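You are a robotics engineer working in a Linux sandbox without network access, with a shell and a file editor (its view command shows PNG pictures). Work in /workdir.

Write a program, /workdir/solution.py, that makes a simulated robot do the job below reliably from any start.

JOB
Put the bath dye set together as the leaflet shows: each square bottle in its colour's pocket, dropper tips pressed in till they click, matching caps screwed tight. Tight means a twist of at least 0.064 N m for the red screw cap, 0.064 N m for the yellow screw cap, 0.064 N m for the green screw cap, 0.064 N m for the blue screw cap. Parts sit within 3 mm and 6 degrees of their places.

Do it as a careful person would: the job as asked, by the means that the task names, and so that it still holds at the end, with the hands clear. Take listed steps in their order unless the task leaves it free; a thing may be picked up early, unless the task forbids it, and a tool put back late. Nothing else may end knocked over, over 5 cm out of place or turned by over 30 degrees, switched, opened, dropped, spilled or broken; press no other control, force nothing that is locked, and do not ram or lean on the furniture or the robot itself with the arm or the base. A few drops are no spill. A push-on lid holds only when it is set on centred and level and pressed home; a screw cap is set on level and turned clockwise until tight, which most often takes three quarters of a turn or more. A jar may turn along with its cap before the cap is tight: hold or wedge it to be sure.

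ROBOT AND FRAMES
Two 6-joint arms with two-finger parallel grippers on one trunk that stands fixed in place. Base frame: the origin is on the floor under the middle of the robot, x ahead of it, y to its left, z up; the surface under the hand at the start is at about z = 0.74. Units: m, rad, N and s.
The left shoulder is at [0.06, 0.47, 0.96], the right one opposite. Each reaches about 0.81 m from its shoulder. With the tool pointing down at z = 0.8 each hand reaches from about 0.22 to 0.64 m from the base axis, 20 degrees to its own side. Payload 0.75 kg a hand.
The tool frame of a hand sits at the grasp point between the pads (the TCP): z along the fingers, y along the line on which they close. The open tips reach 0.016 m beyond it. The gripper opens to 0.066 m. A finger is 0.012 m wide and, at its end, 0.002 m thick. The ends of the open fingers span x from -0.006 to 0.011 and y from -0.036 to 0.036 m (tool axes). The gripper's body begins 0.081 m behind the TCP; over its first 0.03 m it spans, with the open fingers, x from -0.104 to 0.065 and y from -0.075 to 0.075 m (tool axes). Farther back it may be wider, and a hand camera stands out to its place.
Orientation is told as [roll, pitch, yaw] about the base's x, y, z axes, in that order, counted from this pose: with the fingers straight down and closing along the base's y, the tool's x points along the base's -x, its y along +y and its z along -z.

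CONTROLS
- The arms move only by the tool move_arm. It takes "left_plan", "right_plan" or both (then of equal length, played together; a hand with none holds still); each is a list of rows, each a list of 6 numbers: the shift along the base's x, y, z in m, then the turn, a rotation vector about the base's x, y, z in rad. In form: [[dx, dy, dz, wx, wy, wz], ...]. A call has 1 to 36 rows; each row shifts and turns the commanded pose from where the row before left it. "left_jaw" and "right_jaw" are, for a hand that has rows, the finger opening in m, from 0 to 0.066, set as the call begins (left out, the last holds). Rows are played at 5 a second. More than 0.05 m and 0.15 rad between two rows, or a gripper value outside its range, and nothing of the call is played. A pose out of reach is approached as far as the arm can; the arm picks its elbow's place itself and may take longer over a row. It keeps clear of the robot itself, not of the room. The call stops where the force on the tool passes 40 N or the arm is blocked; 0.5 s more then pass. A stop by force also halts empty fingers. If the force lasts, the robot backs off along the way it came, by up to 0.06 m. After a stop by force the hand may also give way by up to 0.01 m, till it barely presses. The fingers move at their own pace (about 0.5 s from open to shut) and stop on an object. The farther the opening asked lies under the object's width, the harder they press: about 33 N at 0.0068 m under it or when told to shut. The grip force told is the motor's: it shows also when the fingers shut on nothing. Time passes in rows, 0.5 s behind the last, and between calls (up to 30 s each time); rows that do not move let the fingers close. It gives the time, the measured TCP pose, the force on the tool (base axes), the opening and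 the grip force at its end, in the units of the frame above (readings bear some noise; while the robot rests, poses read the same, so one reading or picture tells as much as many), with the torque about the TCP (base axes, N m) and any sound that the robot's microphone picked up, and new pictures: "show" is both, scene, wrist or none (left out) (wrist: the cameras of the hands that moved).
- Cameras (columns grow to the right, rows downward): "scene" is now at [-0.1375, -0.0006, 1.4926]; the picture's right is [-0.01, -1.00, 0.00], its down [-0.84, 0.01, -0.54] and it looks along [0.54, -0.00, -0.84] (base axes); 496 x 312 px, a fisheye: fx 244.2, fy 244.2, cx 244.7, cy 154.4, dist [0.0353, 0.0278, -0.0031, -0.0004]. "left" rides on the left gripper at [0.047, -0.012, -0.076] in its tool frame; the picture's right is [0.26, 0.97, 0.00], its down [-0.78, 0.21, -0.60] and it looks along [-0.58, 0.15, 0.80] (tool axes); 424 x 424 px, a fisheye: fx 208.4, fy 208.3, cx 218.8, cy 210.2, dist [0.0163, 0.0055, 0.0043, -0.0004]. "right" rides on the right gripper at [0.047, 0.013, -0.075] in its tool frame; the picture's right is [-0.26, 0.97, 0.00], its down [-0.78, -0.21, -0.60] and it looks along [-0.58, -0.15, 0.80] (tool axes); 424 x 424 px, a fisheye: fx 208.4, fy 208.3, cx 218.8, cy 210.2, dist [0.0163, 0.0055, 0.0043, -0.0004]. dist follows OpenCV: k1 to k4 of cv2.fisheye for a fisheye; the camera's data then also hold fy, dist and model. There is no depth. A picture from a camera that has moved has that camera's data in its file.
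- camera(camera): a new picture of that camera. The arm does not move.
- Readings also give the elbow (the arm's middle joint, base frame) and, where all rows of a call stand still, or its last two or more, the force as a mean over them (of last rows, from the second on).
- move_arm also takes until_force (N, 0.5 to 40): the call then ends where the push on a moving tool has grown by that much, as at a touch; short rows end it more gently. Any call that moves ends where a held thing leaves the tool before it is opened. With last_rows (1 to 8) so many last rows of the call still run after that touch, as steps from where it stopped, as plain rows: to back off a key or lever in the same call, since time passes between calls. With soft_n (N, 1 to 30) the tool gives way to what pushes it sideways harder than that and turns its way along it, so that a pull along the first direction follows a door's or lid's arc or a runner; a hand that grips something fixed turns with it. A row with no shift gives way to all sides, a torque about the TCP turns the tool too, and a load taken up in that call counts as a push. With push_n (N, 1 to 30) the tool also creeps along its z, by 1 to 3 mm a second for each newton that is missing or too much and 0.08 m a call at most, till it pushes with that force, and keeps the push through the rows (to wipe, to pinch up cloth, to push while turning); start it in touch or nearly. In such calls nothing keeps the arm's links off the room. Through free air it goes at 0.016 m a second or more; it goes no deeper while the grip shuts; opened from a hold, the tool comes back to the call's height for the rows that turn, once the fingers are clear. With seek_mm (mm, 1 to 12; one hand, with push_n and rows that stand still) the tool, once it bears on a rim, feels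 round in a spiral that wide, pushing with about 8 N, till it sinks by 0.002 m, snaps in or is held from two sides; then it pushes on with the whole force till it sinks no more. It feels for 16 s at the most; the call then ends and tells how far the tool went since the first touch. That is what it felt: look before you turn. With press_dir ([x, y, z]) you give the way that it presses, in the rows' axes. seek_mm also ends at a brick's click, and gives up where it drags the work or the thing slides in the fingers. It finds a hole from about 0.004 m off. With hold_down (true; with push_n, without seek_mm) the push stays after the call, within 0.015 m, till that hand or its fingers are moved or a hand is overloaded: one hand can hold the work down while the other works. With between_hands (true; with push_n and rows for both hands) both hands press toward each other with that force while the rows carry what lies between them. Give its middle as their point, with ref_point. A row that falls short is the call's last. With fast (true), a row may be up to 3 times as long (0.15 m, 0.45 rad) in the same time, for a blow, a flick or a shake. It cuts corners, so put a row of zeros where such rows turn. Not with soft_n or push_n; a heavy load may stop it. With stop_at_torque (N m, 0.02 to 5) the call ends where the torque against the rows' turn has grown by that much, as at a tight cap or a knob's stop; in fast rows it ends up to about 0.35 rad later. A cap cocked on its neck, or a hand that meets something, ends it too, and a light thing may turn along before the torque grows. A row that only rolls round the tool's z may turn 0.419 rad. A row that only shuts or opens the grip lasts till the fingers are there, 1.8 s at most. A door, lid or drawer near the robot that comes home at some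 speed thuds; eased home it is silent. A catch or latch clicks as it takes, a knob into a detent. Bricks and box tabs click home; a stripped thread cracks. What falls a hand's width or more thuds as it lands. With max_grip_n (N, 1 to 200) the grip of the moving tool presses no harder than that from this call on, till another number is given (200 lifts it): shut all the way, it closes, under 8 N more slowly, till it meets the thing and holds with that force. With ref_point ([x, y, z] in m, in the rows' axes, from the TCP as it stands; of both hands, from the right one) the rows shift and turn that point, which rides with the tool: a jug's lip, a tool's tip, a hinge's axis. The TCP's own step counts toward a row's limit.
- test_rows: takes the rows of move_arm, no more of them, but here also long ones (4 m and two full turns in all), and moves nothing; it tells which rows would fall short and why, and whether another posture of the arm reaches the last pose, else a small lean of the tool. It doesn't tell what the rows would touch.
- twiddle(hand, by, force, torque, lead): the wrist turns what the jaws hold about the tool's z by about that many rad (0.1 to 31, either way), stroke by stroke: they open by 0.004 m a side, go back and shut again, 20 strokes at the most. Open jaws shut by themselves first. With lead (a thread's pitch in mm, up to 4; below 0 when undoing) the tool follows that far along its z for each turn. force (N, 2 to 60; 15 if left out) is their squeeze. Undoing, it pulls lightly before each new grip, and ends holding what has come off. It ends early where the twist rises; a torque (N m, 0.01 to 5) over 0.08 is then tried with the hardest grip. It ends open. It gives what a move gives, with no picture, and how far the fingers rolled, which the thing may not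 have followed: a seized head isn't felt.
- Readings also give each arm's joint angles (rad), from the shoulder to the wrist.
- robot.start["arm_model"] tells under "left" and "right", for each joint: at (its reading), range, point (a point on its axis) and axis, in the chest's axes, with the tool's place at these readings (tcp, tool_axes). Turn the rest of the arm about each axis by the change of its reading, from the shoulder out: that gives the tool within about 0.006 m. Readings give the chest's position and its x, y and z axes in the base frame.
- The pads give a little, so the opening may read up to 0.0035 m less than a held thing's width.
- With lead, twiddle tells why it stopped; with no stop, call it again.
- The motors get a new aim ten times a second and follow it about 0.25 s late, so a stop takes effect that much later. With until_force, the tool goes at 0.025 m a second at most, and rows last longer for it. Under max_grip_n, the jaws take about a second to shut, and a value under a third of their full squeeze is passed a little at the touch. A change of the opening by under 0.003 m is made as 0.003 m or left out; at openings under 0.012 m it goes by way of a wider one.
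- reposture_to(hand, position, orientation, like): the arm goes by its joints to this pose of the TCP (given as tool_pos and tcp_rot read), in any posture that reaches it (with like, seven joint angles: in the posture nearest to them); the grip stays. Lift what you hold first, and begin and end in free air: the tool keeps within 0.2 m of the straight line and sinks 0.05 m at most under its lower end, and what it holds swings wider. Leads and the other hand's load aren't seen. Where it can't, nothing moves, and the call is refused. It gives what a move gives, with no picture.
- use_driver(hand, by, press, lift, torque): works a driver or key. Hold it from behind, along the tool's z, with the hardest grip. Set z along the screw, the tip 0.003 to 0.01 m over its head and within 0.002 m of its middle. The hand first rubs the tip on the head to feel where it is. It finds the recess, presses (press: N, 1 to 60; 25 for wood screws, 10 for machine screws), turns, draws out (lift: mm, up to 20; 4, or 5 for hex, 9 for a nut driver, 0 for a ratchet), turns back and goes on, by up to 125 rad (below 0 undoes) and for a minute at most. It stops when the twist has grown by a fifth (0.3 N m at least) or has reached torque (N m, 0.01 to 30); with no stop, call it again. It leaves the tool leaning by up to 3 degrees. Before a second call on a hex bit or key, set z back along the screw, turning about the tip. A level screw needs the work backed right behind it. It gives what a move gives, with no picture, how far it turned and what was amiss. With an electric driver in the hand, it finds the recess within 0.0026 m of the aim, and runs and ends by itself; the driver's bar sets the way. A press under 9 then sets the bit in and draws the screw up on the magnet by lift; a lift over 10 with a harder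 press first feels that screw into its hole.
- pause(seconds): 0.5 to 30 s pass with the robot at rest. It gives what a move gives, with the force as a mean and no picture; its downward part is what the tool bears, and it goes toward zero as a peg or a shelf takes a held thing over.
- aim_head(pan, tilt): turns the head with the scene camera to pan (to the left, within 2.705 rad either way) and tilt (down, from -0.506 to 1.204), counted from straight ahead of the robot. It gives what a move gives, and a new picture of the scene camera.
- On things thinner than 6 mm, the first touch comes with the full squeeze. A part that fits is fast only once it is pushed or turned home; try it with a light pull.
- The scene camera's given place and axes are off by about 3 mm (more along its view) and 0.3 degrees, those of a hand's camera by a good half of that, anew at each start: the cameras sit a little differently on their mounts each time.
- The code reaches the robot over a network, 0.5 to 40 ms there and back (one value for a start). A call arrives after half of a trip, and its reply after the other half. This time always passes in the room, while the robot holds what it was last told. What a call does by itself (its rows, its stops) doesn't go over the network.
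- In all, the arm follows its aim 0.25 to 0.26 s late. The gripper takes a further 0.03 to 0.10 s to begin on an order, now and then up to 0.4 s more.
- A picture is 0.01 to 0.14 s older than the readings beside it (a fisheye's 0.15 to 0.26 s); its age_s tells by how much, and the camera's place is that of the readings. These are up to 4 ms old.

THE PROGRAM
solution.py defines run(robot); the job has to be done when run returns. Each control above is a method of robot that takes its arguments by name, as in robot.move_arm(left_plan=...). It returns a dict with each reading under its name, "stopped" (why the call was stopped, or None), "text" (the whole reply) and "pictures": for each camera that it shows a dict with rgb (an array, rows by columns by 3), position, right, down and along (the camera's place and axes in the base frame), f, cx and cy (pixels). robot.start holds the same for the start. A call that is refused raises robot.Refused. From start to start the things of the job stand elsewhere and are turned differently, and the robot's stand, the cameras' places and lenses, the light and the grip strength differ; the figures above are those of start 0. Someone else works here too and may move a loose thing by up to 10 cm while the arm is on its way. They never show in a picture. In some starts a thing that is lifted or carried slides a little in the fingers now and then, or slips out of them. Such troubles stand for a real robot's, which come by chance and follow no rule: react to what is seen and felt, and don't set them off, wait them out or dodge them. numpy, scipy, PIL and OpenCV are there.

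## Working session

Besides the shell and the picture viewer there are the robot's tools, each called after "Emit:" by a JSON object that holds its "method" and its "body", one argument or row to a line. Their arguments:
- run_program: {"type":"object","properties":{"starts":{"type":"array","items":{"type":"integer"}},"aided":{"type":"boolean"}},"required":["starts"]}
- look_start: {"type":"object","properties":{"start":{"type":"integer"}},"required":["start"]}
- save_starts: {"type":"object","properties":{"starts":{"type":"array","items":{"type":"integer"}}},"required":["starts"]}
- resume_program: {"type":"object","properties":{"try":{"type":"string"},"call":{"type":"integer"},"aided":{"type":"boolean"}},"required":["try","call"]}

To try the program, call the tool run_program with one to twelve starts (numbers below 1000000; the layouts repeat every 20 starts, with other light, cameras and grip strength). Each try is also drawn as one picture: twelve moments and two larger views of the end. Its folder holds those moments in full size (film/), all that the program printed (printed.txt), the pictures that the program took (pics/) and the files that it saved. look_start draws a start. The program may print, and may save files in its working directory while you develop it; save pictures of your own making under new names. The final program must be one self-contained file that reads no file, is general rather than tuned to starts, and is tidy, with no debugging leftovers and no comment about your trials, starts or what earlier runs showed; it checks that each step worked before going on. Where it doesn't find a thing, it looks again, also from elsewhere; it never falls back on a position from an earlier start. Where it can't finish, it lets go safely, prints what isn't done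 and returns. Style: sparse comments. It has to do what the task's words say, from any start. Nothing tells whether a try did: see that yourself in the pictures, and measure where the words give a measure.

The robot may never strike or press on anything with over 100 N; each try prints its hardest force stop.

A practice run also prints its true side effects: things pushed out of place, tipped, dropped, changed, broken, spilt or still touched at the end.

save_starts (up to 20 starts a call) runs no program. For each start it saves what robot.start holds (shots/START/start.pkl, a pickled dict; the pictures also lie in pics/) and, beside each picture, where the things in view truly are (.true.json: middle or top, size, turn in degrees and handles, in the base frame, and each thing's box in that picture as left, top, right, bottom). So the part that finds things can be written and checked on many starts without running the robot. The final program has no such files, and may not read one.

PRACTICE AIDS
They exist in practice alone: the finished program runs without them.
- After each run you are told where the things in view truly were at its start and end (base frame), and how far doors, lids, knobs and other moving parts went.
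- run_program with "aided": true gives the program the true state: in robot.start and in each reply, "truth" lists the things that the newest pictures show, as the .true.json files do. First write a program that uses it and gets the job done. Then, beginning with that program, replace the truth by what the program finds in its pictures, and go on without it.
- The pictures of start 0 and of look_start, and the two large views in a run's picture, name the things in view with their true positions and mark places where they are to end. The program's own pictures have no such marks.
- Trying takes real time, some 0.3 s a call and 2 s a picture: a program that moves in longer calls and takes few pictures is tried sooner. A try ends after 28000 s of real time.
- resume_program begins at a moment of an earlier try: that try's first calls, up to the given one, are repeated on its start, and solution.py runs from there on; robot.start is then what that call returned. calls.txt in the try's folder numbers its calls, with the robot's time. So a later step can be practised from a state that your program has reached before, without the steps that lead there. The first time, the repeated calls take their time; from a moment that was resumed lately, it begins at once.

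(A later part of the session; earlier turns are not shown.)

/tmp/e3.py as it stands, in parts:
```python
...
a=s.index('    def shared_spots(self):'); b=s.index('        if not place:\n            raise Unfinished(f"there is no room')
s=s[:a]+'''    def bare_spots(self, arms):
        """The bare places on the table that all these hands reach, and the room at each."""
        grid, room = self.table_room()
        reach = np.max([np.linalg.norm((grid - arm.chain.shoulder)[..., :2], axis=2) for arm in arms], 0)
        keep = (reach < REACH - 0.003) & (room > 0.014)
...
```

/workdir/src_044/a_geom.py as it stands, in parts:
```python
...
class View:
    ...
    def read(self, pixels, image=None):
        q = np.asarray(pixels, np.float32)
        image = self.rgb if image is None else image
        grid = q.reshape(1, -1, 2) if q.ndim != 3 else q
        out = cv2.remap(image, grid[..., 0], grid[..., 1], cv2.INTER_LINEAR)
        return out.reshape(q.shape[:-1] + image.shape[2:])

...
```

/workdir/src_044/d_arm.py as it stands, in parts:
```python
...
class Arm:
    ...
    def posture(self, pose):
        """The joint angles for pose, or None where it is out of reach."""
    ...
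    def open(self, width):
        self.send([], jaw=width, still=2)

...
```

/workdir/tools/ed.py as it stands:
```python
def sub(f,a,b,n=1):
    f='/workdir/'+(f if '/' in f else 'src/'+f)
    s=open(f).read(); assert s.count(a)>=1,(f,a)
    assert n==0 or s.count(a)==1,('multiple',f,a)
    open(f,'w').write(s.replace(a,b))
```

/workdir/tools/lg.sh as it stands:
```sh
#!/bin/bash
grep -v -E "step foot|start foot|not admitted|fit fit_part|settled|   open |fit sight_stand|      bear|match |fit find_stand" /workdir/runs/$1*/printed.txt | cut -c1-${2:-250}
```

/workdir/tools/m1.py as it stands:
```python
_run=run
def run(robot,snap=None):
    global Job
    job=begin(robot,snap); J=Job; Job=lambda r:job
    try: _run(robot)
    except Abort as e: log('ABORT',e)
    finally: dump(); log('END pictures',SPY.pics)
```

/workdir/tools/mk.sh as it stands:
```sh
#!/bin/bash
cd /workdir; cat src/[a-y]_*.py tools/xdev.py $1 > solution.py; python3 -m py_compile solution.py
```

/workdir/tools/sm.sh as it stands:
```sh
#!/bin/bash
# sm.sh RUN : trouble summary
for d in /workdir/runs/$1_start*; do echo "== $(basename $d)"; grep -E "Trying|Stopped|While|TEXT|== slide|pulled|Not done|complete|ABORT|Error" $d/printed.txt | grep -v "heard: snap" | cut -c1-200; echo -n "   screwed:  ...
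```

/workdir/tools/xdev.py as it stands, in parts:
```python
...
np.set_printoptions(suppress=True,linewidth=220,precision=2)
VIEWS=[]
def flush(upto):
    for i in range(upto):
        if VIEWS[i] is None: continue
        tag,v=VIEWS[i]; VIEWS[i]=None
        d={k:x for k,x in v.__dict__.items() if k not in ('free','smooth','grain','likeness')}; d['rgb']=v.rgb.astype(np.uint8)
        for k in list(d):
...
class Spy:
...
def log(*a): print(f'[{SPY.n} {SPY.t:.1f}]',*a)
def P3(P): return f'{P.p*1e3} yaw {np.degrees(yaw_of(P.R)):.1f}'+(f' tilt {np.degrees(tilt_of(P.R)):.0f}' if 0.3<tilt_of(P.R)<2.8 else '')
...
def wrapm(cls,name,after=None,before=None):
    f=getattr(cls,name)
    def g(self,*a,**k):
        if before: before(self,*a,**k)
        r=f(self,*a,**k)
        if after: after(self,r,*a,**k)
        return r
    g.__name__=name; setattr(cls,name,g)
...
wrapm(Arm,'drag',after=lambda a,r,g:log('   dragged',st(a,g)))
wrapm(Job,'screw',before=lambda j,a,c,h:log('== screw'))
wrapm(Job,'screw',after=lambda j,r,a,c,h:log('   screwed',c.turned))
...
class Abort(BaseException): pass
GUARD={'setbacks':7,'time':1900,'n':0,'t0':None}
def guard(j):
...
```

```bash
cd /workdir; python3 - <<'E'
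exec(open('tools/ed.py').read())
sub('tools/xdev.py','''VIEWS=[]
''','''VIEWS=[]
import builtins
def print(*a,**k):
    with open('log.txt','a') as f: builtins.print(*a,file=f,**k)
    if not str(a[0]).startswith('['): builtins.print(*a,**k)
''')
sub('tools/xdev.py',"GUARD={'setbacks':7,'time':1900","GUARD={'setbacks':12,'time':2600")
sub('tools/xdev.py','''wrapm(Job,'screw',before''','''wrapm(Job,'travel',before=lambda j,a,g,**k:log('      travel',a.side,P3(g),g.R[:,2],'q',a.q,'to',a.posture(g)))
wrapm(Job,'screw',before''')
E
sed -i 's#$d/printed.txt#$d/log.txt#g' tools/sm.sh; sed -i 's#/printed.txt#/log.txt#' tools/lg.sh; tools/mk.sh tools/m1.py
```

```text
(no output)
```

Emit:
{"method": "run_program", "body": {
  "starts": [3031,300,301,303,304,306,308,312,313,316,317,319],
  "aided": true
}}

```text
start 3031: the program ran to its end; ended at 1226 s after 940 calls; force stops 0; side effects: none; picture: runs/045_start3031/film.png
truly, at the start (base frame, m): dye stand middle [0.332, 0.166, 0.757], turned -89.0 degrees; red stock bottle middle [0.239, 0.483, 0.782], turned -87.0 degrees; yellow stock bottle middle [0.239, 0.615, 0.782], turned -95.0 degrees; green stock bottle middle [0.239, 0.417, 0.782], turned -86.0 degrees; blue stock bottle middle [0.239, 0.549, 0.782], turned -92.0 degrees; dropper tip middle [0.321, -0.065, 0.764], turned -86.0 degrees; red screw cap middle [0.262, -0.123, 0.764], turned -86.0 degrees; dropper tip middle [0.325, -0.121, 0.764], turned -86.0 degrees; yellow screw cap middle [0.27, -0.243, 0.764], turned -86.0 degrees; dropper tip middle [0.329, -0.177, 0.764], turned -86.0 degrees; green screw cap middle [0.258, -0.063, 0.764], turned -86.0 degrees; dropper tip middle [0.332, -0.233, 0.764], turned -86.0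 degrees; blue screw cap middle [0.266, -0.183, 0.764], turned -86.0 degrees; measuring jug middle [0.465, -0.025, 0.812], turned -90.0 degrees; cap tray middle [0.292, -0.151, 0.748], turned -86.0 degrees; bath bomb middle [0.52, -0.2, 0.768], turned -90.0 degrees
truly, at the end (base frame, m): dye stand middle [0.333, 0.166, 0.757], turned -89.0 degrees; red stock bottle middle [0.339, 0.259, 0.788], turned -92.0 degrees; yellow stock bottle middle [0.34, 0.197, 0.788], turned -92.0 degrees; green stock bottle middle [0.341, 0.135, 0.788], turned -2.0 degrees; blue stock bottle middle [0.342, 0.073, 0.788], turned 179.0 degrees; red screw cap middle [0.339, 0.259, 0.833], turned 133.0 degrees; yellow screw cap middle [0.34, 0.197, 0.833], turned 105.0 degrees; green screw cap middle [0.341, 0.135, 0.833], turned -70.0 degrees; blue screw cap middle [0.342, 0.073, 0.833], turned 95.0 degrees; bottle tray middle [0.239, 0.516, 0.745], turned -90.0 degrees; dye set leaflet middle [0.415, 0.53, 0.873], turned -90.0 degrees; cap tray middle [0.291, -0.144, 0.748], turned -86.0 degrees; bath bomb middle [0.51, -0.355, 0.768], turned -90.0 degrees; spare cup middle [0.48, 0.24, 0.763], turned -90.0 degrees; drying tray middle [0.482, -0.275, 0.747], turned -90.0 degrees; bath bomb middle [0.525, -0.28, 0.768], turned -90.0 degrees
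truly, parts that move: lamp head turns from 0 (shut) to 45 (open) degrees: 0.2 at the start, 0.2 to 0.2 on the way, 0.2 at the end
The set is complete.

start 300: the program ran to its end; ended at 1273 s after 979 calls; force stops 0; side effects: none; picture: runs/045_start300/film.png
truly, at the start (base frame, m): dye stand middle [0.378, 0.127, 0.757], turned -88.0 degrees; red stock bottle middle [0.288, 0.435, 0.782], turned -79.0 degrees; yellow stock bottle middle [0.269, 0.565, 0.782], turned -87.0 degrees; green stock bottle middle [0.297, 0.369, 0.782], turned -78.0 degrees; blue stock bottle middle [0.278, 0.5, 0.782], turned -84.0 degrees; dropper tip middle [0.311, -0.068, 0.764], turned -88.0 degrees; red screw cap middle [0.25, -0.124, 0.764], turned -88.0 degrees; dropper tip middle [0.313, -0.124, 0.764], turned -88.0 degrees; yellow screw cap middle [0.255, -0.244, 0.764], turned -88.0 degrees; dropper tip middle [0.315, -0.18, 0.764], turned -88.0 degrees; green screw cap middle [0.247, -0.064, 0.764], turned -88.0 degrees; dropper tip middle [0.318, -0.236, 0.764], turned -88.0 degrees; blue screw cap middle [0.252, -0.184, 0.764], turned -88.0 degrees; spare cup middle [0.53, 0.19, 0.763], turned -90.0 degrees; dye set leaflet middle [0.465, 0.48, 0.873], turned -90.0 degrees; measuring jug middle [0.515, -0.075, 0.812], turned -90.0 degrees
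truly, at the end (base frame, m): dye stand middle [0.379, 0.127, 0.757], turned -88.0 degrees; red stock bottle middle [0.384, 0.22, 0.788], turned -1.0 degrees; yellow stock bottle middle [0.385, 0.159, 0.788], turned -90.0 degrees; green stock bottle middle [0.388, 0.097, 0.788], turned -91.0 degrees; blue stock bottle middle [0.39, 0.034, 0.788], turned -1.0 degrees; red screw cap middle [0.384, 0.22, 0.833], turned 108.0 degrees; yellow screw cap middle [0.385, 0.159, 0.833], turned 95.0 degrees; green screw cap middle [0.388, 0.097, 0.833], turned -87.0 degrees; blue screw cap middle [0.39, 0.034, 0.833], turned 98.0 degrees; bottle tray middle [0.283, 0.467, 0.745], turned -82.0 degrees; dye set leaflet middle [0.465, 0.48, 0.873], turned -90.0 degrees; cap tray middle [0.281, -0.15, 0.748], turned -87.0 degrees; drying tray middle [0.532, -0.325, 0.747], turned -90.0 degrees; bath bomb middle [0.56, -0.405, 0.768], turned -90.0 degrees; bath bomb middle [0.575, -0.33, 0.768], turned -90.0 degrees; spare cup middle [0.53, 0.19, 0.763], turned -90.0 degrees
truly, parts that move: lamp head turns from 0 (shut) to 45 (open) degrees: 0.2 at the start, 0.2 to 0.2 on the way, 0.2 at the end
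Trying again: the left arm was stopped: stopped in row 5 (left hand): the held thing left the tool; the commanded pose is now the measured one.
Trying again: the green bottle has slid in the fingers.
The set is complete.

start 301: the program ran to its end; ended at 1321 s after 987 calls; force stops 0; side effects: none; picture: runs/045_start301/film.png
truly, at the start (base frame, m): dye stand middle [0.435, 0.13, 0.757], turned -90.0 degrees; red stock bottle middle [0.326, 0.353, 0.782], turned -89.0 degrees; yellow stock bottle middle [0.33, 0.485, 0.782], turned -97.0 degrees; green stock bottle middle [0.323, 0.287, 0.782], turned -88.0 degrees; blue stock bottle middle [0.328, 0.419, 0.782], turned -94.0 degrees; dropper tip middle [0.398, -0.091, 0.764], turned -80.0 degrees; red screw cap middle [0.345, -0.156, 0.764], turned -80.0 degrees; dropper tip middle [0.408, -0.146, 0.764], turned -80.0 degrees; yellow screw cap middle [0.367, -0.274, 0.764], turned -80.0 degrees; dropper tip middle [0.418, -0.202, 0.764], turned -80.0 degrees; green screw cap middle [0.335, -0.097, 0.764], turned -80.0 degrees; dropper tip middle [0.428, -0.257, 0.764], turned -80.0 degrees; blue screw cap middle [0.356, -0.215, 0.764], turned -80.0 degrees; cap tray middle [0.378, -0.18, 0.748], turned -80.0 degrees; measuring jug middle [0.565, -0.075, 0.812], turned -90.0 degrees; bath bomb middle [0.62, -0.25, 0.768], turned -90.0 degrees
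truly, at the end (base frame, m): dye stand middle [0.42, 0.134, 0.757], turned -90.0 degrees; red stock bottle middle [0.428, 0.227, 0.788], turned -3.0 degrees; yellow stock bottle middle [0.428, 0.165, 0.788], turned -93.0 degrees; green stock bottle middle [0.428, 0.103, 0.788], turned -3.0 degrees; blue stock bottle middle [0.428, 0.041, 0.788], turned 177.0 degrees; red screw cap middle [0.428, 0.227, 0.833], turned 138.0 degrees; yellow screw cap middle [0.428, 0.165, 0.833], turned 101.0 degrees; green screw cap middle [0.428, 0.103, 0.833], turned -82.0 degrees; blue screw cap middle [0.428, 0.041, 0.833], turned 100.0 degrees; bottle tray middle [0.327, 0.386, 0.745], turned -92.0 degrees; dye set leaflet middle [0.515, 0.48, 0.873], turned -90.0 degrees; cap tray middle [0.378, -0.18, 0.748], turned -80.0 degrees; drying tray middle [0.582, -0.325, 0.747], turned -90.0 degrees; bath bomb middle [0.61, -0.405, 0.768], turned -90.0 degrees
truly, parts that move: mould lid turns from 0 (shut) to 172 (open) degrees: -0 at the start, -0 to -0 on the way, -0 at the end; lamp head turns from 0 (shut) to 45 (open) degrees: 0.2 at the start, 0.2 to 0.2 on the way, 0.2 at the end
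The set is complete.

start 303: the program ran to its end; ended at 1500 s after 973 calls; force stops 0; side effects: none; picture: runs/045_start303/film.png
truly, at the start (base frame, m): dye stand middle [0.397, 0.025, 0.757], turned -87.0 degrees; red stock bottle middle [0.305, 0.295, 0.782], turned -86.0 degrees; yellow stock bottle middle [0.303, 0.427, 0.782], turned -94.0 degrees; green stock bottle middle [0.306, 0.229, 0.782], turned -85.0 degrees; blue stock bottle middle [0.304, 0.361, 0.782], turned -91.0 degrees; dropper tip middle [0.41, -0.205, 0.764], turned -86.0 degrees; red screw cap middle [0.352, -0.264, 0.764], turned -86.0 degrees; dropper tip middle [0.415, -0.261, 0.764], turned -86.0 degrees; yellow screw cap middle [0.361, -0.383, 0.764], turned -86.0 degrees; dropper tip middle [0.419, -0.317, 0.764], turned -86.0 degrees; green screw cap middle [0.347, -0.204, 0.764], turned -86.0 degrees; dropper tip middle [0.424, -0.373, 0.764], turned -86.0 degrees; blue screw cap middle [0.357, -0.324, 0.764], turned -86.0 degrees; cap tray middle [0.382, -0.292, 0.748], turned -86.0 degrees; spare cup middle [0.565, -0.01, 0.763], turned -90.0 degrees; spare cup middle [0.58, 0.09, 0.763], turned -90.0 degrees
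truly, at the end (base frame, m): dye stand middle [0.339, 0.034, 0.757], turned -113.0 degrees; red stock bottle middle [0.383, 0.116, 0.788], turned -26.0 degrees; yellow stock bottle middle [0.358, 0.059, 0.788], turned -116.0 degrees; green stock bottle middle [0.334, 0.002, 0.788], turned -23.0 degrees; blue stock bottle middle [0.31, -0.055, 0.788], turned -26.0 degrees; dropper tip middle [0.334, 0.002, 0.834], turned -105.0 degrees; red screw cap middle [0.383, 0.116, 0.833], turned 86.0 degrees; yellow screw cap middle [0.358, 0.059, 0.833], turned 60.0 degrees; green screw cap middle [0.334, 0.002, 0.833], turned -107.0 degrees; blue screw cap middle [0.31, -0.055, 0.833], turned -111.0 degrees; bottle tray middle [0.304, 0.328, 0.745], turned -89.0 degrees; cap tray middle [0.382, -0.292, 0.748], turned -86.0 degrees; dye set leaflet middle [0.515, 0.38, 0.873], turned -90.0 degrees; drying tray middle [0.582, -0.425, 0.747], turned -90.0 degrees; measuring jug middle [0.565, -0.175, 0.812], turned -90.0 degrees
Trying again: the stand is not where it was.
Trying again: the dropper tip of the red bottle is not as it was.
Trying again: the dropper tip of the red bottle is not as it was.
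The set is complete.

start 304: the program ran to its end; ended at 1255 s after 944 calls; force stops 0; side effects: none; picture: runs/045_start304/film.png
truly, at the start (base frame, m): dye stand middle [0.371, 0.123, 0.757], turned -94.0 degrees; red stock bottle middle [0.263, 0.429, 0.782], turned -98.0 degrees; yellow stock bottle middle [0.288, 0.559, 0.782], turned -106.0 degrees; green stock bottle middle [0.251, 0.364, 0.782], turned -97.0 degrees; blue stock bottle middle [0.276, 0.494, 0.782], turned -103.0 degrees; dropper tip middle [0.368, -0.115, 0.764], turned -99.0 degrees; red screw cap middle [0.298, -0.158, 0.764], turned -99.0 degrees; dropper tip middle [0.36, -0.17, 0.764], turned -99.0 degrees; yellow screw cap middle [0.278, -0.276, 0.764], turned -99.0 degrees; dropper tip middle [0.351, -0.225, 0.764], turned -99.0 degrees; green screw cap middle [0.307, -0.099, 0.764], turned -99.0 degrees; dropper tip middle [0.342, -0.28, 0.764], turned -99.0 degrees; blue screw cap middle [0.288, -0.217, 0.764], turned -99.0 degrees; cap tray middle [0.32, -0.192, 0.748], turned -99.0 degrees; measuring jug middle [0.515, -0.075, 0.812], turned -90.0 degrees; bath bomb middle [0.57, -0.25, 0.768], turned -90.0 degrees
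truly, at the end (base frame, m): dye stand middle [0.371, 0.123, 0.757], turned -94.0 degrees; red stock bottle middle [0.386, 0.215, 0.788], turned 173.0 degrees; yellow stock bottle middle [0.382, 0.154, 0.788], turned -97.0 degrees; green stock bottle middle [0.377, 0.092, 0.788], turned 173.0 degrees; blue stock bottle middle [0.372, 0.03, 0.788], turned 173.0 degrees; red screw cap middle [0.386, 0.215, 0.833], turned 82.0 degrees; yellow screw cap middle [0.382, 0.154, 0.833], turned 74.0 degrees; green screw cap middle [0.377, 0.092, 0.833], turned 72.0 degrees; blue screw cap middle [0.372, 0.03, 0.833], turned 73.0 degrees; bottle tray middle [0.27, 0.462, 0.745], turned -101.0 degrees; dye set leaflet middle [0.465, 0.48, 0.873], turned -90.0 degrees; cap tray middle [0.322, -0.191, 0.748], turned -99.0 degrees; drying tray middle [0.532, -0.325, 0.747], turned -90.0 degrees; bath bomb middle [0.56, -0.405, 0.768], turned -90.0 degrees; bath bomb middle [0.575, -0.33, 0.768], turned -90.0 degrees; spare cup middle [0.53, 0.19, 0.763], turned -90.0 degrees
The set is complete.

start 306: the program ran to its end; ended at 1293 s after 926 calls; force stops 0; side effects: none; picture: runs/045_start306/film.png
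truly, at the start (base frame, m): dye stand middle [0.44, 0.071, 0.757], turned -92.0 degrees; red stock bottle middle [0.365, 0.345, 0.782], turned -82.0 degrees; yellow stock bottle middle [0.354, 0.476, 0.782], turned -90.0 degrees; green stock bottle middle [0.37, 0.279, 0.782], turned -81.0 degrees; blue stock bottle middle [0.36, 0.41, 0.782], turned -87.0 degrees; dropper tip middle [0.469, -0.17, 0.764], turned -100.0 degrees; red screw cap middle [0.397, -0.212, 0.764], turned -100.0 degrees; dropper tip middle [0.459, -0.225, 0.764], turned -100.0 degrees; yellow screw cap middle [0.376, -0.33, 0.764], turned -100.0 degrees; dropper tip middle [0.449, -0.28, 0.764], turned -100.0 degrees; green screw cap middle [0.408, -0.153, 0.764], turned -100.0 degrees; dropper tip middle [0.439, -0.336, 0.764], turned -100.0 degrees; blue screw cap middle [0.387, -0.271, 0.764], turned -100.0 degrees; spare cup middle [0.615, 0.04, 0.763], turned -90.0 degrees; cap tray middle [0.42, -0.247, 0.748], turned -100.0 degrees; spare cup middle [0.63, 0.14, 0.763], turned -90.0 degrees
truly, at the end (base frame, m): dye stand middle [0.437, 0.068, 0.757], turned -99.0 degrees; red stock bottle middle [0.458, 0.158, 0.788], turned -9.0 degrees; yellow stock bottle middle [0.45, 0.097, 0.788], turned -97.0 degrees; green stock bottle middle [0.44, 0.037, 0.788], turned -9.0 degrees; blue stock bottle middle [0.431, -0.024, 0.788], turned -9.0 degrees; red screw cap middle [0.458, 0.158, 0.833], turned 159.0 degrees; yellow screw cap middle [0.45, 0.097, 0.833], turned 31.0 degrees; green screw cap middle [0.44, 0.037, 0.833], turned 70.0 degrees; blue screw cap middle [0.431, -0.024, 0.833], turned -109.0 degrees; bottle tray middle [0.362, 0.378, 0.745], turned -85.0 degrees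; cap tray middle [0.42, -0.247, 0.748], turned -100.0 degrees; dye set leaflet middle [0.565, 0.43, 0.873], turned -90.0 degrees
truly, parts that move: mould lid turns from 0 (shut) to 172 (open) degrees: -0 at the start, -0 to -0 on the way, -0 at the end
The set is complete.

start 308: the program ran to its end; ended at 1297 s after 1006 calls; force stops 0; side effects: none; picture: runs/045_start308/film.png
truly, at the start (base frame, m): dye stand middle [0.329, 0.126, 0.757], turned -88.0 degrees; red stock bottle middle [0.229, 0.398, 0.782], turned -79.0 degrees; yellow stock bottle middle [0.212, 0.529, 0.782], turned -87.0 degrees; green stock bottle middle [0.238, 0.333, 0.782], turned -78.0 degrees; blue stock bottle middle [0.221, 0.464, 0.782], turned -84.0 degrees; dropper tip middle [0.296, -0.1, 0.764], turned -91.0 degrees; red screw cap middle [0.231, -0.153, 0.764], turned -91.0 degrees; dropper tip middle [0.294, -0.156, 0.764], turned -91.0 degrees; yellow screw cap middle [0.228, -0.273, 0.764], turned -91.0 degrees; dropper tip middle [0.293, -0.212, 0.764], turned -91.0 degrees; green screw cap middle [0.233, -0.093, 0.764], turned -91.0 degrees; dropper tip middle [0.291, -0.268, 0.764], turned -91.0 degrees; blue screw cap middle [0.23, -0.213, 0.764], turned -91.0 degrees; spare cup middle [0.465, 0.09, 0.763], turned -90.0 degrees; spare cup middle [0.48, 0.19, 0.763], turned -90.0 degrees; measuring jug middle [0.465, -0.075, 0.812], turned -90.0 degrees
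truly, at the end (base frame, m): dye stand middle [0.329, 0.125, 0.757], turned -88.0 degrees; red stock bottle middle [0.334, 0.219, 0.788], turned -91.0 degrees; yellow stock bottle middle [0.336, 0.157, 0.788], turned 0.0 degrees; green stock bottle middle [0.338, 0.095, 0.788], turned 0.0 degrees; blue stock bottle middle [0.341, 0.033, 0.788], turned 179.0 degrees; red screw cap middle [0.334, 0.219, 0.833], turned 88.0 degrees; yellow screw cap middle [0.336, 0.157, 0.833], turned 88.0 degrees; green screw cap middle [0.338, 0.095, 0.833], turned -92.0 degrees; dropper tip middle [0.341, 0.033, 0.834], turned -111.0 degrees; blue screw cap middle [0.341, 0.033, 0.833], turned -108.0 degrees; bottle tray middle [0.225, 0.431, 0.745], turned -82.0 degrees; dye set leaflet middle [0.415, 0.48, 0.873], turned -90.0 degrees; cap tray middle [0.26, -0.182, 0.748], turned -91.0 degrees; drying tray middle [0.482, -0.325, 0.747], turned -90.0 degrees; bath bomb middle [0.51, -0.405, 0.768], turned -90.0 degrees; bath bomb middle [0.525, -0.33, 0.768], turned -90.0 degrees
Trying again: the yellow cap is not as it was.
The set is complete.

start 312: the program ran to its end; ended at 1334 s after 982 calls; force stops 0; side effects: none; picture: runs/045_start312/film.png
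truly, at the start (base frame, m): dye stand middle [0.477, 0.076, 0.757], turned -89.0 degrees; red stock bottle middle [0.376, 0.343, 0.782], turned -78.0 degrees; yellow stock bottle middle [0.354, 0.473, 0.782], turned -86.0 degrees; green stock bottle middle [0.386, 0.278, 0.782], turned -77.0 degrees; blue stock bottle middle [0.365, 0.408, 0.782], turned -83.0 degrees; dropper tip middle [0.42, -0.131, 0.764], turned -91.0 degrees; red screw cap middle [0.356, -0.184, 0.764], turned -91.0 degrees; dropper tip middle [0.419, -0.187, 0.764], turned -91.0 degrees; yellow screw cap middle [0.355, -0.304, 0.764], turned -91.0 degrees; dropper tip middle [0.418, -0.243, 0.764], turned -91.0 degrees; green screw cap middle [0.357, -0.124, 0.764], turned -91.0 degrees; dropper tip middle [0.418, -0.299, 0.764], turned -91.0 degrees; blue screw cap middle [0.355, -0.244, 0.764], turned -91.0 degrees; cap tray middle [0.384, -0.214, 0.748], turned -91.0 degrees; measuring jug middle [0.615, -0.125, 0.812], turned -90.0 degrees; bottle tray middle [0.37, 0.375, 0.745], turned -81.0 degrees
truly, at the end (base frame, m): dye stand middle [0.474, 0.073, 0.757], turned -95.0 degrees; red stock bottle middle [0.489, 0.164, 0.788], turned -5.0 degrees; yellow stock bottle middle [0.484, 0.102, 0.788], turned -95.0 degrees; green stock bottle middle [0.479, 0.042, 0.788], turned -5.0 degrees; blue stock bottle middle [0.474, -0.02, 0.788], turned 175.0 degrees; red screw cap middle [0.489, 0.164, 0.833], turned 72.0 degrees; yellow screw cap middle [0.484, 0.102, 0.833], turned 127.0 degrees; green screw cap middle [0.479, 0.042, 0.833], turned 97.0 degrees; blue screw cap middle [0.474, -0.02, 0.833], turned -82.0 degrees; bottle tray middle [0.37, 0.375, 0.745], turned -81.0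 degrees; cap tray middle [0.384, -0.214, 0.748], turned -91.0 degrees; dye set leaflet middle [0.565, 0.43, 0.873], turned -90.0 degrees
Trying again: the left arm was stopped: stopped in row 4 (left hand): the held thing left the tool; the commanded pose is now the measured one.
Trying again: the green cap is not as it was.
The set is complete.

start 313: the program ran to its end; ended at 1250 s after 917 calls; force stops 0; side effects: none; picture: runs/045_start313/film.png
truly, at the start (base frame, m): dye stand middle [0.512, 0.023, 0.757], turned -90.0 degrees; red stock bottle middle [0.445, 0.326, 0.782], turned -83.0 degrees; yellow stock bottle middle [0.436, 0.458, 0.782], turned -91.0 degrees; green stock bottle middle [0.45, 0.26, 0.782], turned -82.0 degrees; blue stock bottle middle [0.441, 0.392, 0.782], turned -88.0 degrees; dropper tip middle [0.518, -0.191, 0.764], turned -93.0 degrees; red screw cap middle [0.453, -0.242, 0.764], turned -93.0 degrees; dropper tip middle [0.516, -0.247, 0.764], turned -93.0 degrees; yellow screw cap middle [0.447, -0.362, 0.764], turned -93.0 degrees; dropper tip middle [0.513, -0.303, 0.764], turned -93.0 degrees; green screw cap middle [0.456, -0.182, 0.764], turned -93.0 degrees; blue screw cap middle [0.45, -0.302, 0.764], turned -93.0 degrees; cap tray middle [0.479, -0.273, 0.748], turned -93.0 degrees; measuring jug middle [0.665, -0.175, 0.812], turned -90.0 degrees
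truly, at the end (base frame, m): dye stand middle [0.488, 0.019, 0.757], turned -93.0 degrees; red stock bottle middle [0.5, 0.111, 0.788], turned -3.0 degrees; yellow stock bottle middle [0.498, 0.049, 0.788], turned -93.0 degrees; green stock bottle middle [0.493, -0.012, 0.788], turned 177.0 degrees; blue stock bottle middle [0.49, -0.074, 0.788], turned 177.0 degrees; red screw cap middle [0.5, 0.111, 0.833], turned 129.0 degrees; yellow screw cap middle [0.498, 0.049, 0.833], turned 85.0 degrees; green screw cap middle [0.493, -0.012, 0.833], turned -76.0 degrees; blue screw cap middle [0.49, -0.074, 0.833], turned -95.0 degrees; bottle tray middle [0.443, 0.359, 0.745], turned -86.0 degrees; cap tray middle [0.48, -0.273, 0.748], turned -93.0 degrees; dye set leaflet middle [0.615, 0.38, 0.873], turned -90.0 degrees
The set is complete.

start 316: the program ran to its end; ended at 1228 s after 905 calls; force stops 0; side effects: none; picture: runs/045_start316/film.png
truly, at the start (base frame, m): dye stand middle [0.467, 0.021, 0.757], turned -96.0 degrees; red stock bottle middle [0.369, 0.282, 0.782], turned -81.0 degrees; yellow stock bottle middle [0.355, 0.413, 0.782], turned -89.0 degrees; green stock bottle middle [0.375, 0.216, 0.782], turned -80.0 degrees; blue stock bottle middle [0.362, 0.347, 0.782], turned -86.0 degrees; dropper tip middle [0.483, -0.211, 0.764], turned -108.0 degrees; red screw cap middle [0.406, -0.243, 0.764], turned -108.0 degrees; dropper tip middle [0.465, -0.264, 0.764], turned -108.0 degrees; yellow screw cap middle [0.369, -0.356, 0.764], turned -108.0 degrees; dropper tip middle [0.448, -0.317, 0.764], turned -108.0 degrees; green screw cap middle [0.425, -0.186, 0.764], turned -108.0 degrees; dropper tip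 middle [0.43, -0.371, 0.764], turned -108.0 degrees; blue screw cap middle [0.387, -0.299, 0.764], turned -108.0 degrees; cap tray middle [0.423, -0.28, 0.748], turned -108.0 degrees; bottle tray middle [0.365, 0.314, 0.745], turned -84.0 degrees; measuring jug middle [0.615, -0.175, 0.812], turned -90.0 degrees
truly, at the end (base frame, m): dye stand middle [0.464, 0.016, 0.757], turned -100.0 degrees; red stock bottle middle [0.488, 0.106, 0.788], turned -10.0 degrees; yellow stock bottle middle [0.478, 0.045, 0.788], turned -99.0 degrees; green stock bottle middle [0.466, -0.015, 0.788], turned -10.0 degrees; blue stock bottle middle [0.454, -0.076, 0.788], turned -10.0 degrees; red screw cap middle [0.488, 0.106, 0.833], turned 82.0 degrees; yellow screw cap middle [0.478, 0.045, 0.833], turned 69.0 degrees; green screw cap middle [0.466, -0.015, 0.833], turned -117.0 degrees; blue screw cap middle [0.454, -0.076, 0.833], turned -118.0 degrees; bottle tray middle [0.365, 0.314, 0.745], turned -84.0 degrees; cap tray middle [0.425, -0.279, 0.748], turned -108.0 degrees; dye set leaflet middle [0.565, 0.38, 0.873], turned -90.0 degrees
The set is complete.

start 317: the program ran to its end; ended at 1220 s after 897 calls; force stops 0; side effects: none; picture: runs/045_start317/film.png
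truly, at the start (base frame, m): dye stand middle [0.48, 0.026, 0.757], turned -96.0 degrees; red stock bottle middle [0.389, 0.322, 0.782], turned -88.0 degrees; yellow stock bottle middle [0.39, 0.454, 0.782], turned -96.0 degrees; green stock bottle middle [0.388, 0.256, 0.782], turned -87.0 degrees; blue stock bottle middle [0.39, 0.388, 0.782], turned -93.0 degrees; dropper tip middle [0.411, -0.205, 0.764], turned -82.0 degrees; red screw cap middle [0.356, -0.267, 0.764], turned -82.0 degrees; dropper tip middle [0.419, -0.26, 0.764], turned -82.0 degrees; yellow screw cap middle [0.372, -0.386, 0.764], turned -82.0 degrees; dropper tip middle [0.426, -0.316, 0.764], turned -82.0 degrees; green screw cap middle [0.348, -0.207, 0.764], turned -82.0 degrees; dropper tip middle [0.433, -0.371, 0.764], turned -82.0 degrees; blue screw cap middle [0.364, -0.326, 0.764], turned -82.0 degrees; cap tray middle [0.388, -0.293, 0.748], turned -82.0 degrees; spare cup middle [0.615, -0.01, 0.763], turned -90.0 degrees; spare cup middle [0.63, 0.09, 0.763], turned -90.0 degrees
truly, at the end (base frame, m): dye stand middle [0.476, 0.021, 0.757], turned -98.0 degrees; red stock bottle middle [0.496, 0.112, 0.788], turned -8.0 degrees; yellow stock bottle middle [0.488, 0.05, 0.788], turned -98.0 degrees; green stock bottle middle [0.479, -0.01, 0.788], turned -8.0 degrees; blue stock bottle middle [0.47, -0.072, 0.788], turned -8.0 degrees; red screw cap middle [0.496, 0.112, 0.833], turned 131.0 degrees; yellow screw cap middle [0.488, 0.05, 0.833], turned 91.0 degrees; green screw cap middle [0.479, -0.01, 0.833], turned -89.0 degrees; blue screw cap middle [0.47, -0.072, 0.833], turned -89.0 degrees; bottle tray middle [0.389, 0.355, 0.745], turned -91.0 degrees;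 cap tray middle [0.39, -0.293, 0.748], turned -82.0 degrees; dye set leaflet middle [0.565, 0.38, 0.873], turned -90.0 degrees
truly, parts that move: mould lid turns from 0 (shut) to 172 (open) degrees: -0 at the start, -0 to -0 on the way, -0 at the end
The set is complete.

start 319: the program ran to its end; ended at 1317 s after 976 calls; force stops 0; side effects: none; picture: runs/045_start319/film.png
truly, at the start (base frame, m): dye stand middle [0.477, 0.078, 0.757], turned -92.0 degrees; red stock bottle middle [0.375, 0.339, 0.782], turned -95.0 degrees; yellow stock bottle middle [0.394, 0.47, 0.782], turned -103.0 degrees; green stock bottle middle [0.365, 0.274, 0.782], turned -94.0 degrees; blue stock bottle middle [0.384, 0.405, 0.782], turned -100.0 degrees; dropper tip middle [0.48, -0.175, 0.764], turned -106.0 degrees; red screw cap middle [0.404, -0.21, 0.764], turned -106.0 degrees; dropper tip middle [0.465, -0.228, 0.764], turned -106.0 degrees; yellow screw cap middle [0.372, -0.325, 0.764], turned -106.0 degrees; dropper tip middle [0.45, -0.282, 0.764], turned -106.0 degrees; green screw cap middle [0.42, -0.152, 0.764], turned -106.0 degrees; dropper tip middle [0.435, -0.336, 0.764], turned -106.0 degrees; blue screw cap middle [0.388, -0.268, 0.764], turned -106.0 degrees; cap tray middle [0.423, -0.246, 0.748], turned -106.0 degrees; measuring jug middle [0.615, -0.125, 0.812], turned -90.0 degrees; spare cup middle [0.615, 0.04, 0.763], turned -90.0 degrees
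truly, at the end (base frame, m): dye stand middle [0.479, 0.076, 0.757], turned -96.0 degrees; red stock bottle middle [0.496, 0.167, 0.788], turned 174.0 degrees; yellow stock bottle middle [0.49, 0.106, 0.788], turned -95.0 degrees; green stock bottle middle [0.483, 0.045, 0.788], turned 174.0 degrees; blue stock bottle middle [0.476, -0.016, 0.788], turned -6.0 degrees; red screw cap middle [0.496, 0.167, 0.833], turned 48.0 degrees; yellow screw cap middle [0.49, 0.106, 0.833], turned 113.0 degrees; green screw cap middle [0.483, 0.045, 0.833], turned 69.0 degrees; blue screw cap middle [0.476, -0.016, 0.833], turned -111.0 degrees; bottle tray middle [0.38, 0.372, 0.745], turned -98.0 degrees; cap tray middle [0.424, -0.246, 0.748], turned -105.0 degrees; dye set leaflet middle [0.565, 0.43, 0.873], turned -90.0 degrees
Trying again: the yellow cap is not as it was.
The set is complete.
```

```bash
cd /workdir; tools/lg.sh 045_start303 220 | grep -v -E "travel|fit sight|held |off centre|cap rate|scan .* (0.018|0.005) " | sed -n 1,75p
```

```text
/workdir/runs/045_start303/log.txt:[5 6.2]    v0 fit find_leaflet 111/122 at [418.26 170.82 740.  ] moved [0.26 0.82 0.  ] [ 0.01  0.   -0.51]
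/workdir/runs/045_start303/log.txt:[8 14.4]    v1 fit fit_mount 111/112 at [-0.79  1.39  0.87] moved [-0.79  1.39  0.87] [ 0.02 -0.01 -0.06]
/workdir/runs/045_start303/log.txt:[8 14.4]    v1 fit calibrate 519/529 at [400.37  28.2  771.35] moved [ 1.65 -1.04 -2.65] [ 1.2   0.3  -0.85]
/workdir/runs/045_start303/log.txt:[8 14.4] left offsets [ 0.17 -0.23  0.15  0.87 -0.62 -4.75] stand [396.2   21.37 774.07] yaw -87.7 misfit 1.4
/workdir/runs/045_start303/log.txt:[12 17.9]    v2 fit fit_mount 111/112 at [-0.02 -0.01  0.03] moved [-0.02 -0.01  0.03] [-0.01 -0.   -0.03]
/workdir/runs/045_start303/log.txt:[12 17.9]    v2 fit calibrate 463/486 at [396.03  21.46 773.94] moved [-0.17  0.09 -0.13] [ 0.17  0.44 -0.03]
/workdir/runs/045_start303/log.txt:[12 17.9] left offsets [ 0.19 -0.16 -0.01  0.86 -0.64 -4.61] stand [396.54  20.6  774.15] yaw -87.6 misfit 1.3
/workdir/runs/045_start303/log.txt:[16 23.1]    v3 fit fit_mount 111/112 at [ 0.   -0.    0.01] moved [ 0.   -0.    0.01] [-0.01 -0.   -0.02]
/workdir/runs/045_start303/log.txt:[16 23.1]    v3 fit calibrate 482/492 at [396.18  20.43 774.71] moved [-0.36 -0.17  0.56] [ 0.06  0.64 -0.  ]
/workdir/runs/045_start303/log.txt:[16 23.1] left offsets [ 0.1  -0.16  0.01  0.84 -0.72 -5.04] stand [397.4   21.14 774.21] yaw -87.9 misfit 1.5
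/workdir/runs/045_start303/log.txt:[20 27.9]    v4 fit fit_mount 111/112 at [ 0.01 -0.02  0.04] moved [ 0.01 -0.02  0.04] [-0.01  0.   -0.01]
/workdir/runs/045_start303/log.txt:[20 27.9]    v4 fit calibrate 519/534 at [397.    21.14 774.42] moved [-0.41  0.01  0.2 ] [0.1  0.21 0.  ]
/workdir/runs/045_start303/log.txt:[20 27.9] left offsets [ 0.07 -0.2   0.11  0.88 -0.75 -5.05] stand [397.18  21.28 774.31] yaw -87.9 misfit 1.5
/workdir/runs/045_start303/log.txt:[25 41.5]    v6 fit fit_mount 106/112 at [-1.15 -1.03  1.57] moved [-1.15 -1.03  1.57] [ 0.07 -0.   -0.07]
/workdir/runs/045_start303/log.txt:[25 41.5]    v6 fit calibrate 499/525 at [396.18  26.91 772.25] moved [ 0.66  1.2  -1.75] [0.39 0.52 1.07]
/workdir/runs/045_start303/log.txt:[25 41.5] right offsets [ 0.   -0.11  0.11 -0.78  0.39  3.71] stand [398.39  25.26 774.05] yaw -87.5 misfit 1.1
/workdir/runs/045_start303/log.txt:[28 44.2]    v7 fit fit_mount 112/112 at [-0.03 -0.04  0.13] moved [-0.03 -0.04  0.13] [ 0.05 -0.01 -0.03]
/workdir/runs/045_start303/log.txt:[28 44.2]    v7 fit calibrate 454/474 at [397.96  25.09 774.23] moved [-0.44 -0.17  0.18] [-0.11  0.28  0.05]
/workdir/runs/045_start303/log.txt:[28 44.2] right offsets [-0.07  0.05 -0.17 -0.69  0.57  3.56] stand [398.41  25.17 774.17] yaw -87.5 misfit 1.0
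/workdir/runs/045_start303/log.txt:[32 49.4]    v8 fit fit_mount 112/112 at [ 0.06 -0.04 -0.12] moved [ 0.06 -0.04 -0.12] [ 0.04  0.01 -0.03]
/workdir/runs/045_start303/log.txt:[32 49.4]    v8 fit calibrate 478/497 at [399.15  25.46 774.68] moved [0.74 0.29 0.52] [-0.07 -0.37  0.16]
/workdir/runs/045_start303/log.txt:[32 49.4] right offsets [ 0.02 -0.11  0.16 -0.63  0.5   4.15] stand [397.19  25.67 774.15] yaw -87.9 misfit 1.2
/workdir/runs/045_start303/log.txt:[36 54.4]    v9 fit fit_mount 112/112 at [ 0.   -0.02 -0.01] moved [ 0.   -0.02 -0.01] [ 0.03  0.01 -0.01]
/workdir/runs/045_start303/log.txt:[36 54.4]    v9 fit calibrate 456/477 at [397.03  25.72 774.25] moved [-0.16  0.04  0.09] [-0.02  0.46 -0.04]
/workdir/runs/045_start303/log.txt:[36 54.4] right offsets [ 0.01 -0.1   0.12 -0.66  0.51  4.07] stand [397.39  25.69 774.22] yaw -87.9 misfit 1.2
/workdir/runs/045_start303/log.txt:[38 59.3] SNAP red bottle
/workdir/runs/045_start303/log.txt:[38 59.3] == slide [396.82  24.64 774.  ] yaw -87.8 [[396.82  10.91 774.  ]
/workdir/runs/045_start303/log.txt: [380.97  10.91 774.  ]]
/workdir/runs/045_start303/log.txt:Trying again: the stand is not where it was.
/workdir/runs/045_start303/log.txt:[44 73.6] SNAP red bottle
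/workdir/runs/045_start303/log.txt:[47 79.9]       scan bottle red 0.18 0.0 [(0.8, [308.0, 294.0]), (0.35, [408.0, 208.0])]
/workdir/runs/045_start303/log.txt:[47 79.9]       scan bottle yellow 0.18 0.0 [(0.81, [306.0, 425.0])]
/workdir/runs/045_start303/log.txt:[47 79.9]       scan bottle green 0.18 0.0 [(0.76, [308.0, 228.0])]
/workdir/runs/045_start303/log.txt:[47 79.9]       scan bottle blue 0.18 0.0 [(0.81, [306.0, 360.0])]
/workdir/runs/045_start303/log.txt:[47 79.9]    noted [('red bottle', [308.0, 294.0], 0.0), ('yellow bottle', [306.0, 425.0], 0.0), ('green bottle', [308.0, 228.0], 0.0), ('blue bottle', [306.0, 360.0], 0.0)]
/workdir/runs/045_start303/log.txt:[47 79.9] == pick left red bottle [307.9  294.13 744.  ] yaw -0.0 grip [307.9  290.73 802.5 ] z [ 0.  0. -1.] x [-0.  1.  0.] q [ 0.63  0.22  2.27 -0.02  0.67 -0.86] righting 
/workdir/runs/045_start303/log.txt:[52 94.8]       scan bottle red 0.02 1.57 [(0.38, [342.0, 296.0]), (0.34, [311.0, 270.0]), (0.31, [306.0, 324.0])]
/workdir/runs/045_start303/log.txt:[52 94.8]       in tool [ 45.41  -2.78 122.92] red stock bottle [0.305, 0.295, 0.782] y-86 t0
/workdir/runs/045_start303/log.txt:[56 99.0]       in tool [ 1.92 -0.17 98.59] 
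/workdir/runs/045_start303/log.txt:[60 103.2]    lowered left 0.3 left p [306.24 288.42 803.3 ] err [0.04 0.04 0.34] [ 0.13  0.71 -0.06] F [-1.0, 0.7, 1.9] Mz 0.03 gap 52.0 g 0.1
/workdir/runs/045_start303/log.txt:[61 104.9]    shut left p [306.33 288.42 802.7 ] F [1.5, -0.4, 5.1] Mz 0.0 gap 33.0 g 32.8
/workdir/runs/045_start303/log.txt:[62 106.4] == place left red bottle [306.02 291.78 744.46] yaw -87.2
/workdir/runs/045_start303/log.txt:[84 126.5]    lowered left 6.6 left p [351.17 110.37 809.51] err [ 0.22 -1.99  6.59] [ 0.48  0.3  -0.01] F [-5.4, 5.5, 10.5] Mz -0.07 gap 33.0 g 33.2
/workdir/runs/045_start303/log.txt:[87 130.3] SNAP yellow bottle
/workdir/runs/045_start303/log.txt:[87 130.3] == pick left yellow bottle [306.48 425.17 744.  ] yaw 80.0 grip [305.89 421.82 802.5 ] z [ 0.  0. -1.] x [0.17 0.98 0.  ] q [ 0.19  0.09  2.47 -0.02  0.59 -1.46] righting 
/workdir/runs/045_start303/log.txt:[92 136.6]       scan bottle yellow 0.02 1.57 [(0.41, [343.0, 429.0]), (0.41, [302.0, 443.0]), (0.31, [287.0, 404.0])]
/workdir/runs/045_start303/log.txt:[92 136.6]       in tool [ 46.26  -0.32 125.25] yellow stock bottle [0.303, 0.427, 0.782] y-94 t0
/workdir/runs/045_start303/log.txt:[95 139.7]       in tool [ 2.62 -0.34 97.74] 
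/workdir/runs/045_start303/log.txt:[100 144.8]    lowered left 0.5 left p [305.49 420.93 803.35] err [ 0.51 -0.85  0.51] [-0.08  0.3  -0.18] F [0.6, 0.4, 2.7] Mz 0.05 gap 52.0 g 0.1
/workdir/runs/045_start303/log.txt:[101 146.3]    shut left p [305.7  421.03 802.75] F [-4.6, 1.2, 7.0] Mz 0.0 gap 33.0 g 32.8
/workdir/runs/045_start303/log.txt:[102 147.9] == place left yellow bottle [305.24 425.17 744.34] yaw -94.4
/workdir/runs/045_start303/log.txt:[123 167.3]    lowered left 6.1 left p [325.8   49.87 809.32] err [ 0.77 -1.05  6.07] [0.77 0.55 0.07] F [-3.9, 5.2, 9.0] Mz 0.14 gap 33.0 g 32.8
/workdir/runs/045_start303/log.txt:[126 171.1] SNAP green bottle
/workdir/runs/045_start303/log.txt:[126 171.1] == pick left green bottle [307.5  228.26 744.  ] yaw -0.0 grip [310.9  228.26 802.5 ] z [ 0.  0. -1.] x [-1.  0.  0.] q [ 0.77  0.32  2.1  -0.01  0.74  0.85] righting 
/workdir/runs/045_start303/log.txt:[130 179.5]       scan bottle green 0.02 1.57 [(0.36, [296.0, 253.0])]
/workdir/runs/045_start303/log.txt:[130 179.5]       in tool [ 46.74  -0.72 125.7 ] green stock bottle [0.306, 0.229, 0.782] y-85 t0
/workdir/runs/045_start303/log.txt:[133 182.8]       in tool [  3.66  -1.09 101.79] 
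/workdir/runs/045_start303/log.txt:[136 186.3]    lowered left 0.9 left p [308.76 226.53 803.94] err [-1.38  0.86  0.87] [-0.1   0.23  0.17] F [-2.7, 2.9, 1.0] Mz -0.02 gap 52.0 g 0.0
/workdir/runs/045_start303/log.txt:[137 187.8]    shut left p [308.86 226.23 803.64] F [-1.7, 2.4, 1.4] Mz 0.01 gap 33.0 g 32.9
/workdir/runs/045_start303/log.txt:[138 189.3] == place left green bottle [306.75 225.44 744.58] yaw 3.9
/workdir/runs/045_start303/log.txt:[158 207.4]    lowered left 6.9 left p [306.24  -3.51 810.73] err [ 0.37 -2.04  6.87] [0.44 0.02 0.17] F [-1.3, -0.1, 6.9] Mz 0.04 gap 33.0 g 32.7
/workdir/runs/045_start303/log.txt:[161 211.2] SNAP blue bottle
/workdir/runs/045_start303/log.txt:[161 211.2] == pick left blue bottle [306.2  359.71 744.  ] yaw -0.0 grip [309.6  359.71 802.5 ] z [ 0.  0. -1.] x [-1.  0.  0.] q [ 0.42  0.15  2.39 -0.01  0.62  0.5 ] righting 
/workdir/runs/045_start303/log.txt:[165 217.5]       in tool [ 49.43  -0.94 124.3 ] blue stock bottle [0.304, 0.361, 0.782] y-91 t0
/workdir/runs/045_start303/log.txt:[168 220.5]       in tool [  4.95  -0.26 103.66] 
/workdir/runs/045_start303/log.txt:[172 224.9]    lowered left -0.0 left p [309.56 357.87 802.72] err [ 0.22 -0.27 -0.04] [ 0.07  0.05 -0.24] F [-1.1, 0.5, 2.1] Mz 0.02 gap 52.0 g 0.1
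/workdir/runs/045_start303/log.txt:[173 226.5]    shut left p [309.75 358.16 802.41] F [-1.5, 2.2, 6.0] Mz -0.02 gap 33.0 g 32.9
/workdir/runs/045_start303/log.txt:[174 228.0] == place left blue bottle [305.94 358.27 744.26] yaw -2.1
/workdir/runs/045_start303/log.txt:[198 249.3]    lowered left 6.9 left p [285.59 -59.73 810.13] err [ 0.81 -1.09  6.9 ] [ 0.71  0.38 -0.23] F [0.7, -3.9, 8.8] Mz 0.06 gap 33.0 g 32.4
/workdir/runs/045_start303/log.txt:[201 253.1] SNAP dropper tip of the red bottle
/workdir/runs/045_start303/log.txt:[205 260.6]       scan dropper tip red 0.18 0.0 [(0.74, [424.0, -377.0]), (0.61, [420.0, -320.0]), (0.6, [409.0, -206.0]), (0.58, [417.0, -261.0])]
/workdir/runs/045_start303/log.txt:[205 260.6]       scan cap red 0.18 0.0 [(0.91, [352.0, -265.0])]
/workdir/runs/045_start303/log.txt:[205 260.6]       scan cap yellow 0.18 0.0 [(0.88, [362.0, -387.0])]
/workdir/runs/045_start303/log.txt:[205 260.6]       scan cap green 0.18 0.0 [(0.77, [347.0, -206.0])]
/workdir/runs/045_start303/log.txt:[205 260.6]       scan cap blue 0.18 0.0 [(0.85, [356.0, -326.0])]
```

```bash
cd /workdir && cat src/[a-y]_*.py > /tmp/check.py && cmp /tmp/check.py final_044.py && echo same && cp final_044.py solution.py && cmp solution.py final_044.py && wc -l solution.py && python -c "import ast;ast.parse(open('solution.py').read());print('ok')" && grep -n "open(\|truth\|pickle\|imwrite\|\.save(" solution.py | head; ls runs | tail -20
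```

```text
same
1786 solution.py
ok
941:    def open(self, width):
1345:            arm.open(part.berth)
1418:        arm.open(opening)
1737:                    arm.open(min(OPEN, arm.gap + 0.012))
044_start3014
044_start3016
044_start3017
044_start3018
044_start3027
044_start3029
044_start3031
044_start3033
045_start300
045_start301
045_start303
045_start3031
045_start304
045_start306
045_start308
045_start312
045_start313
045_start316
045_start317
045_start319
```

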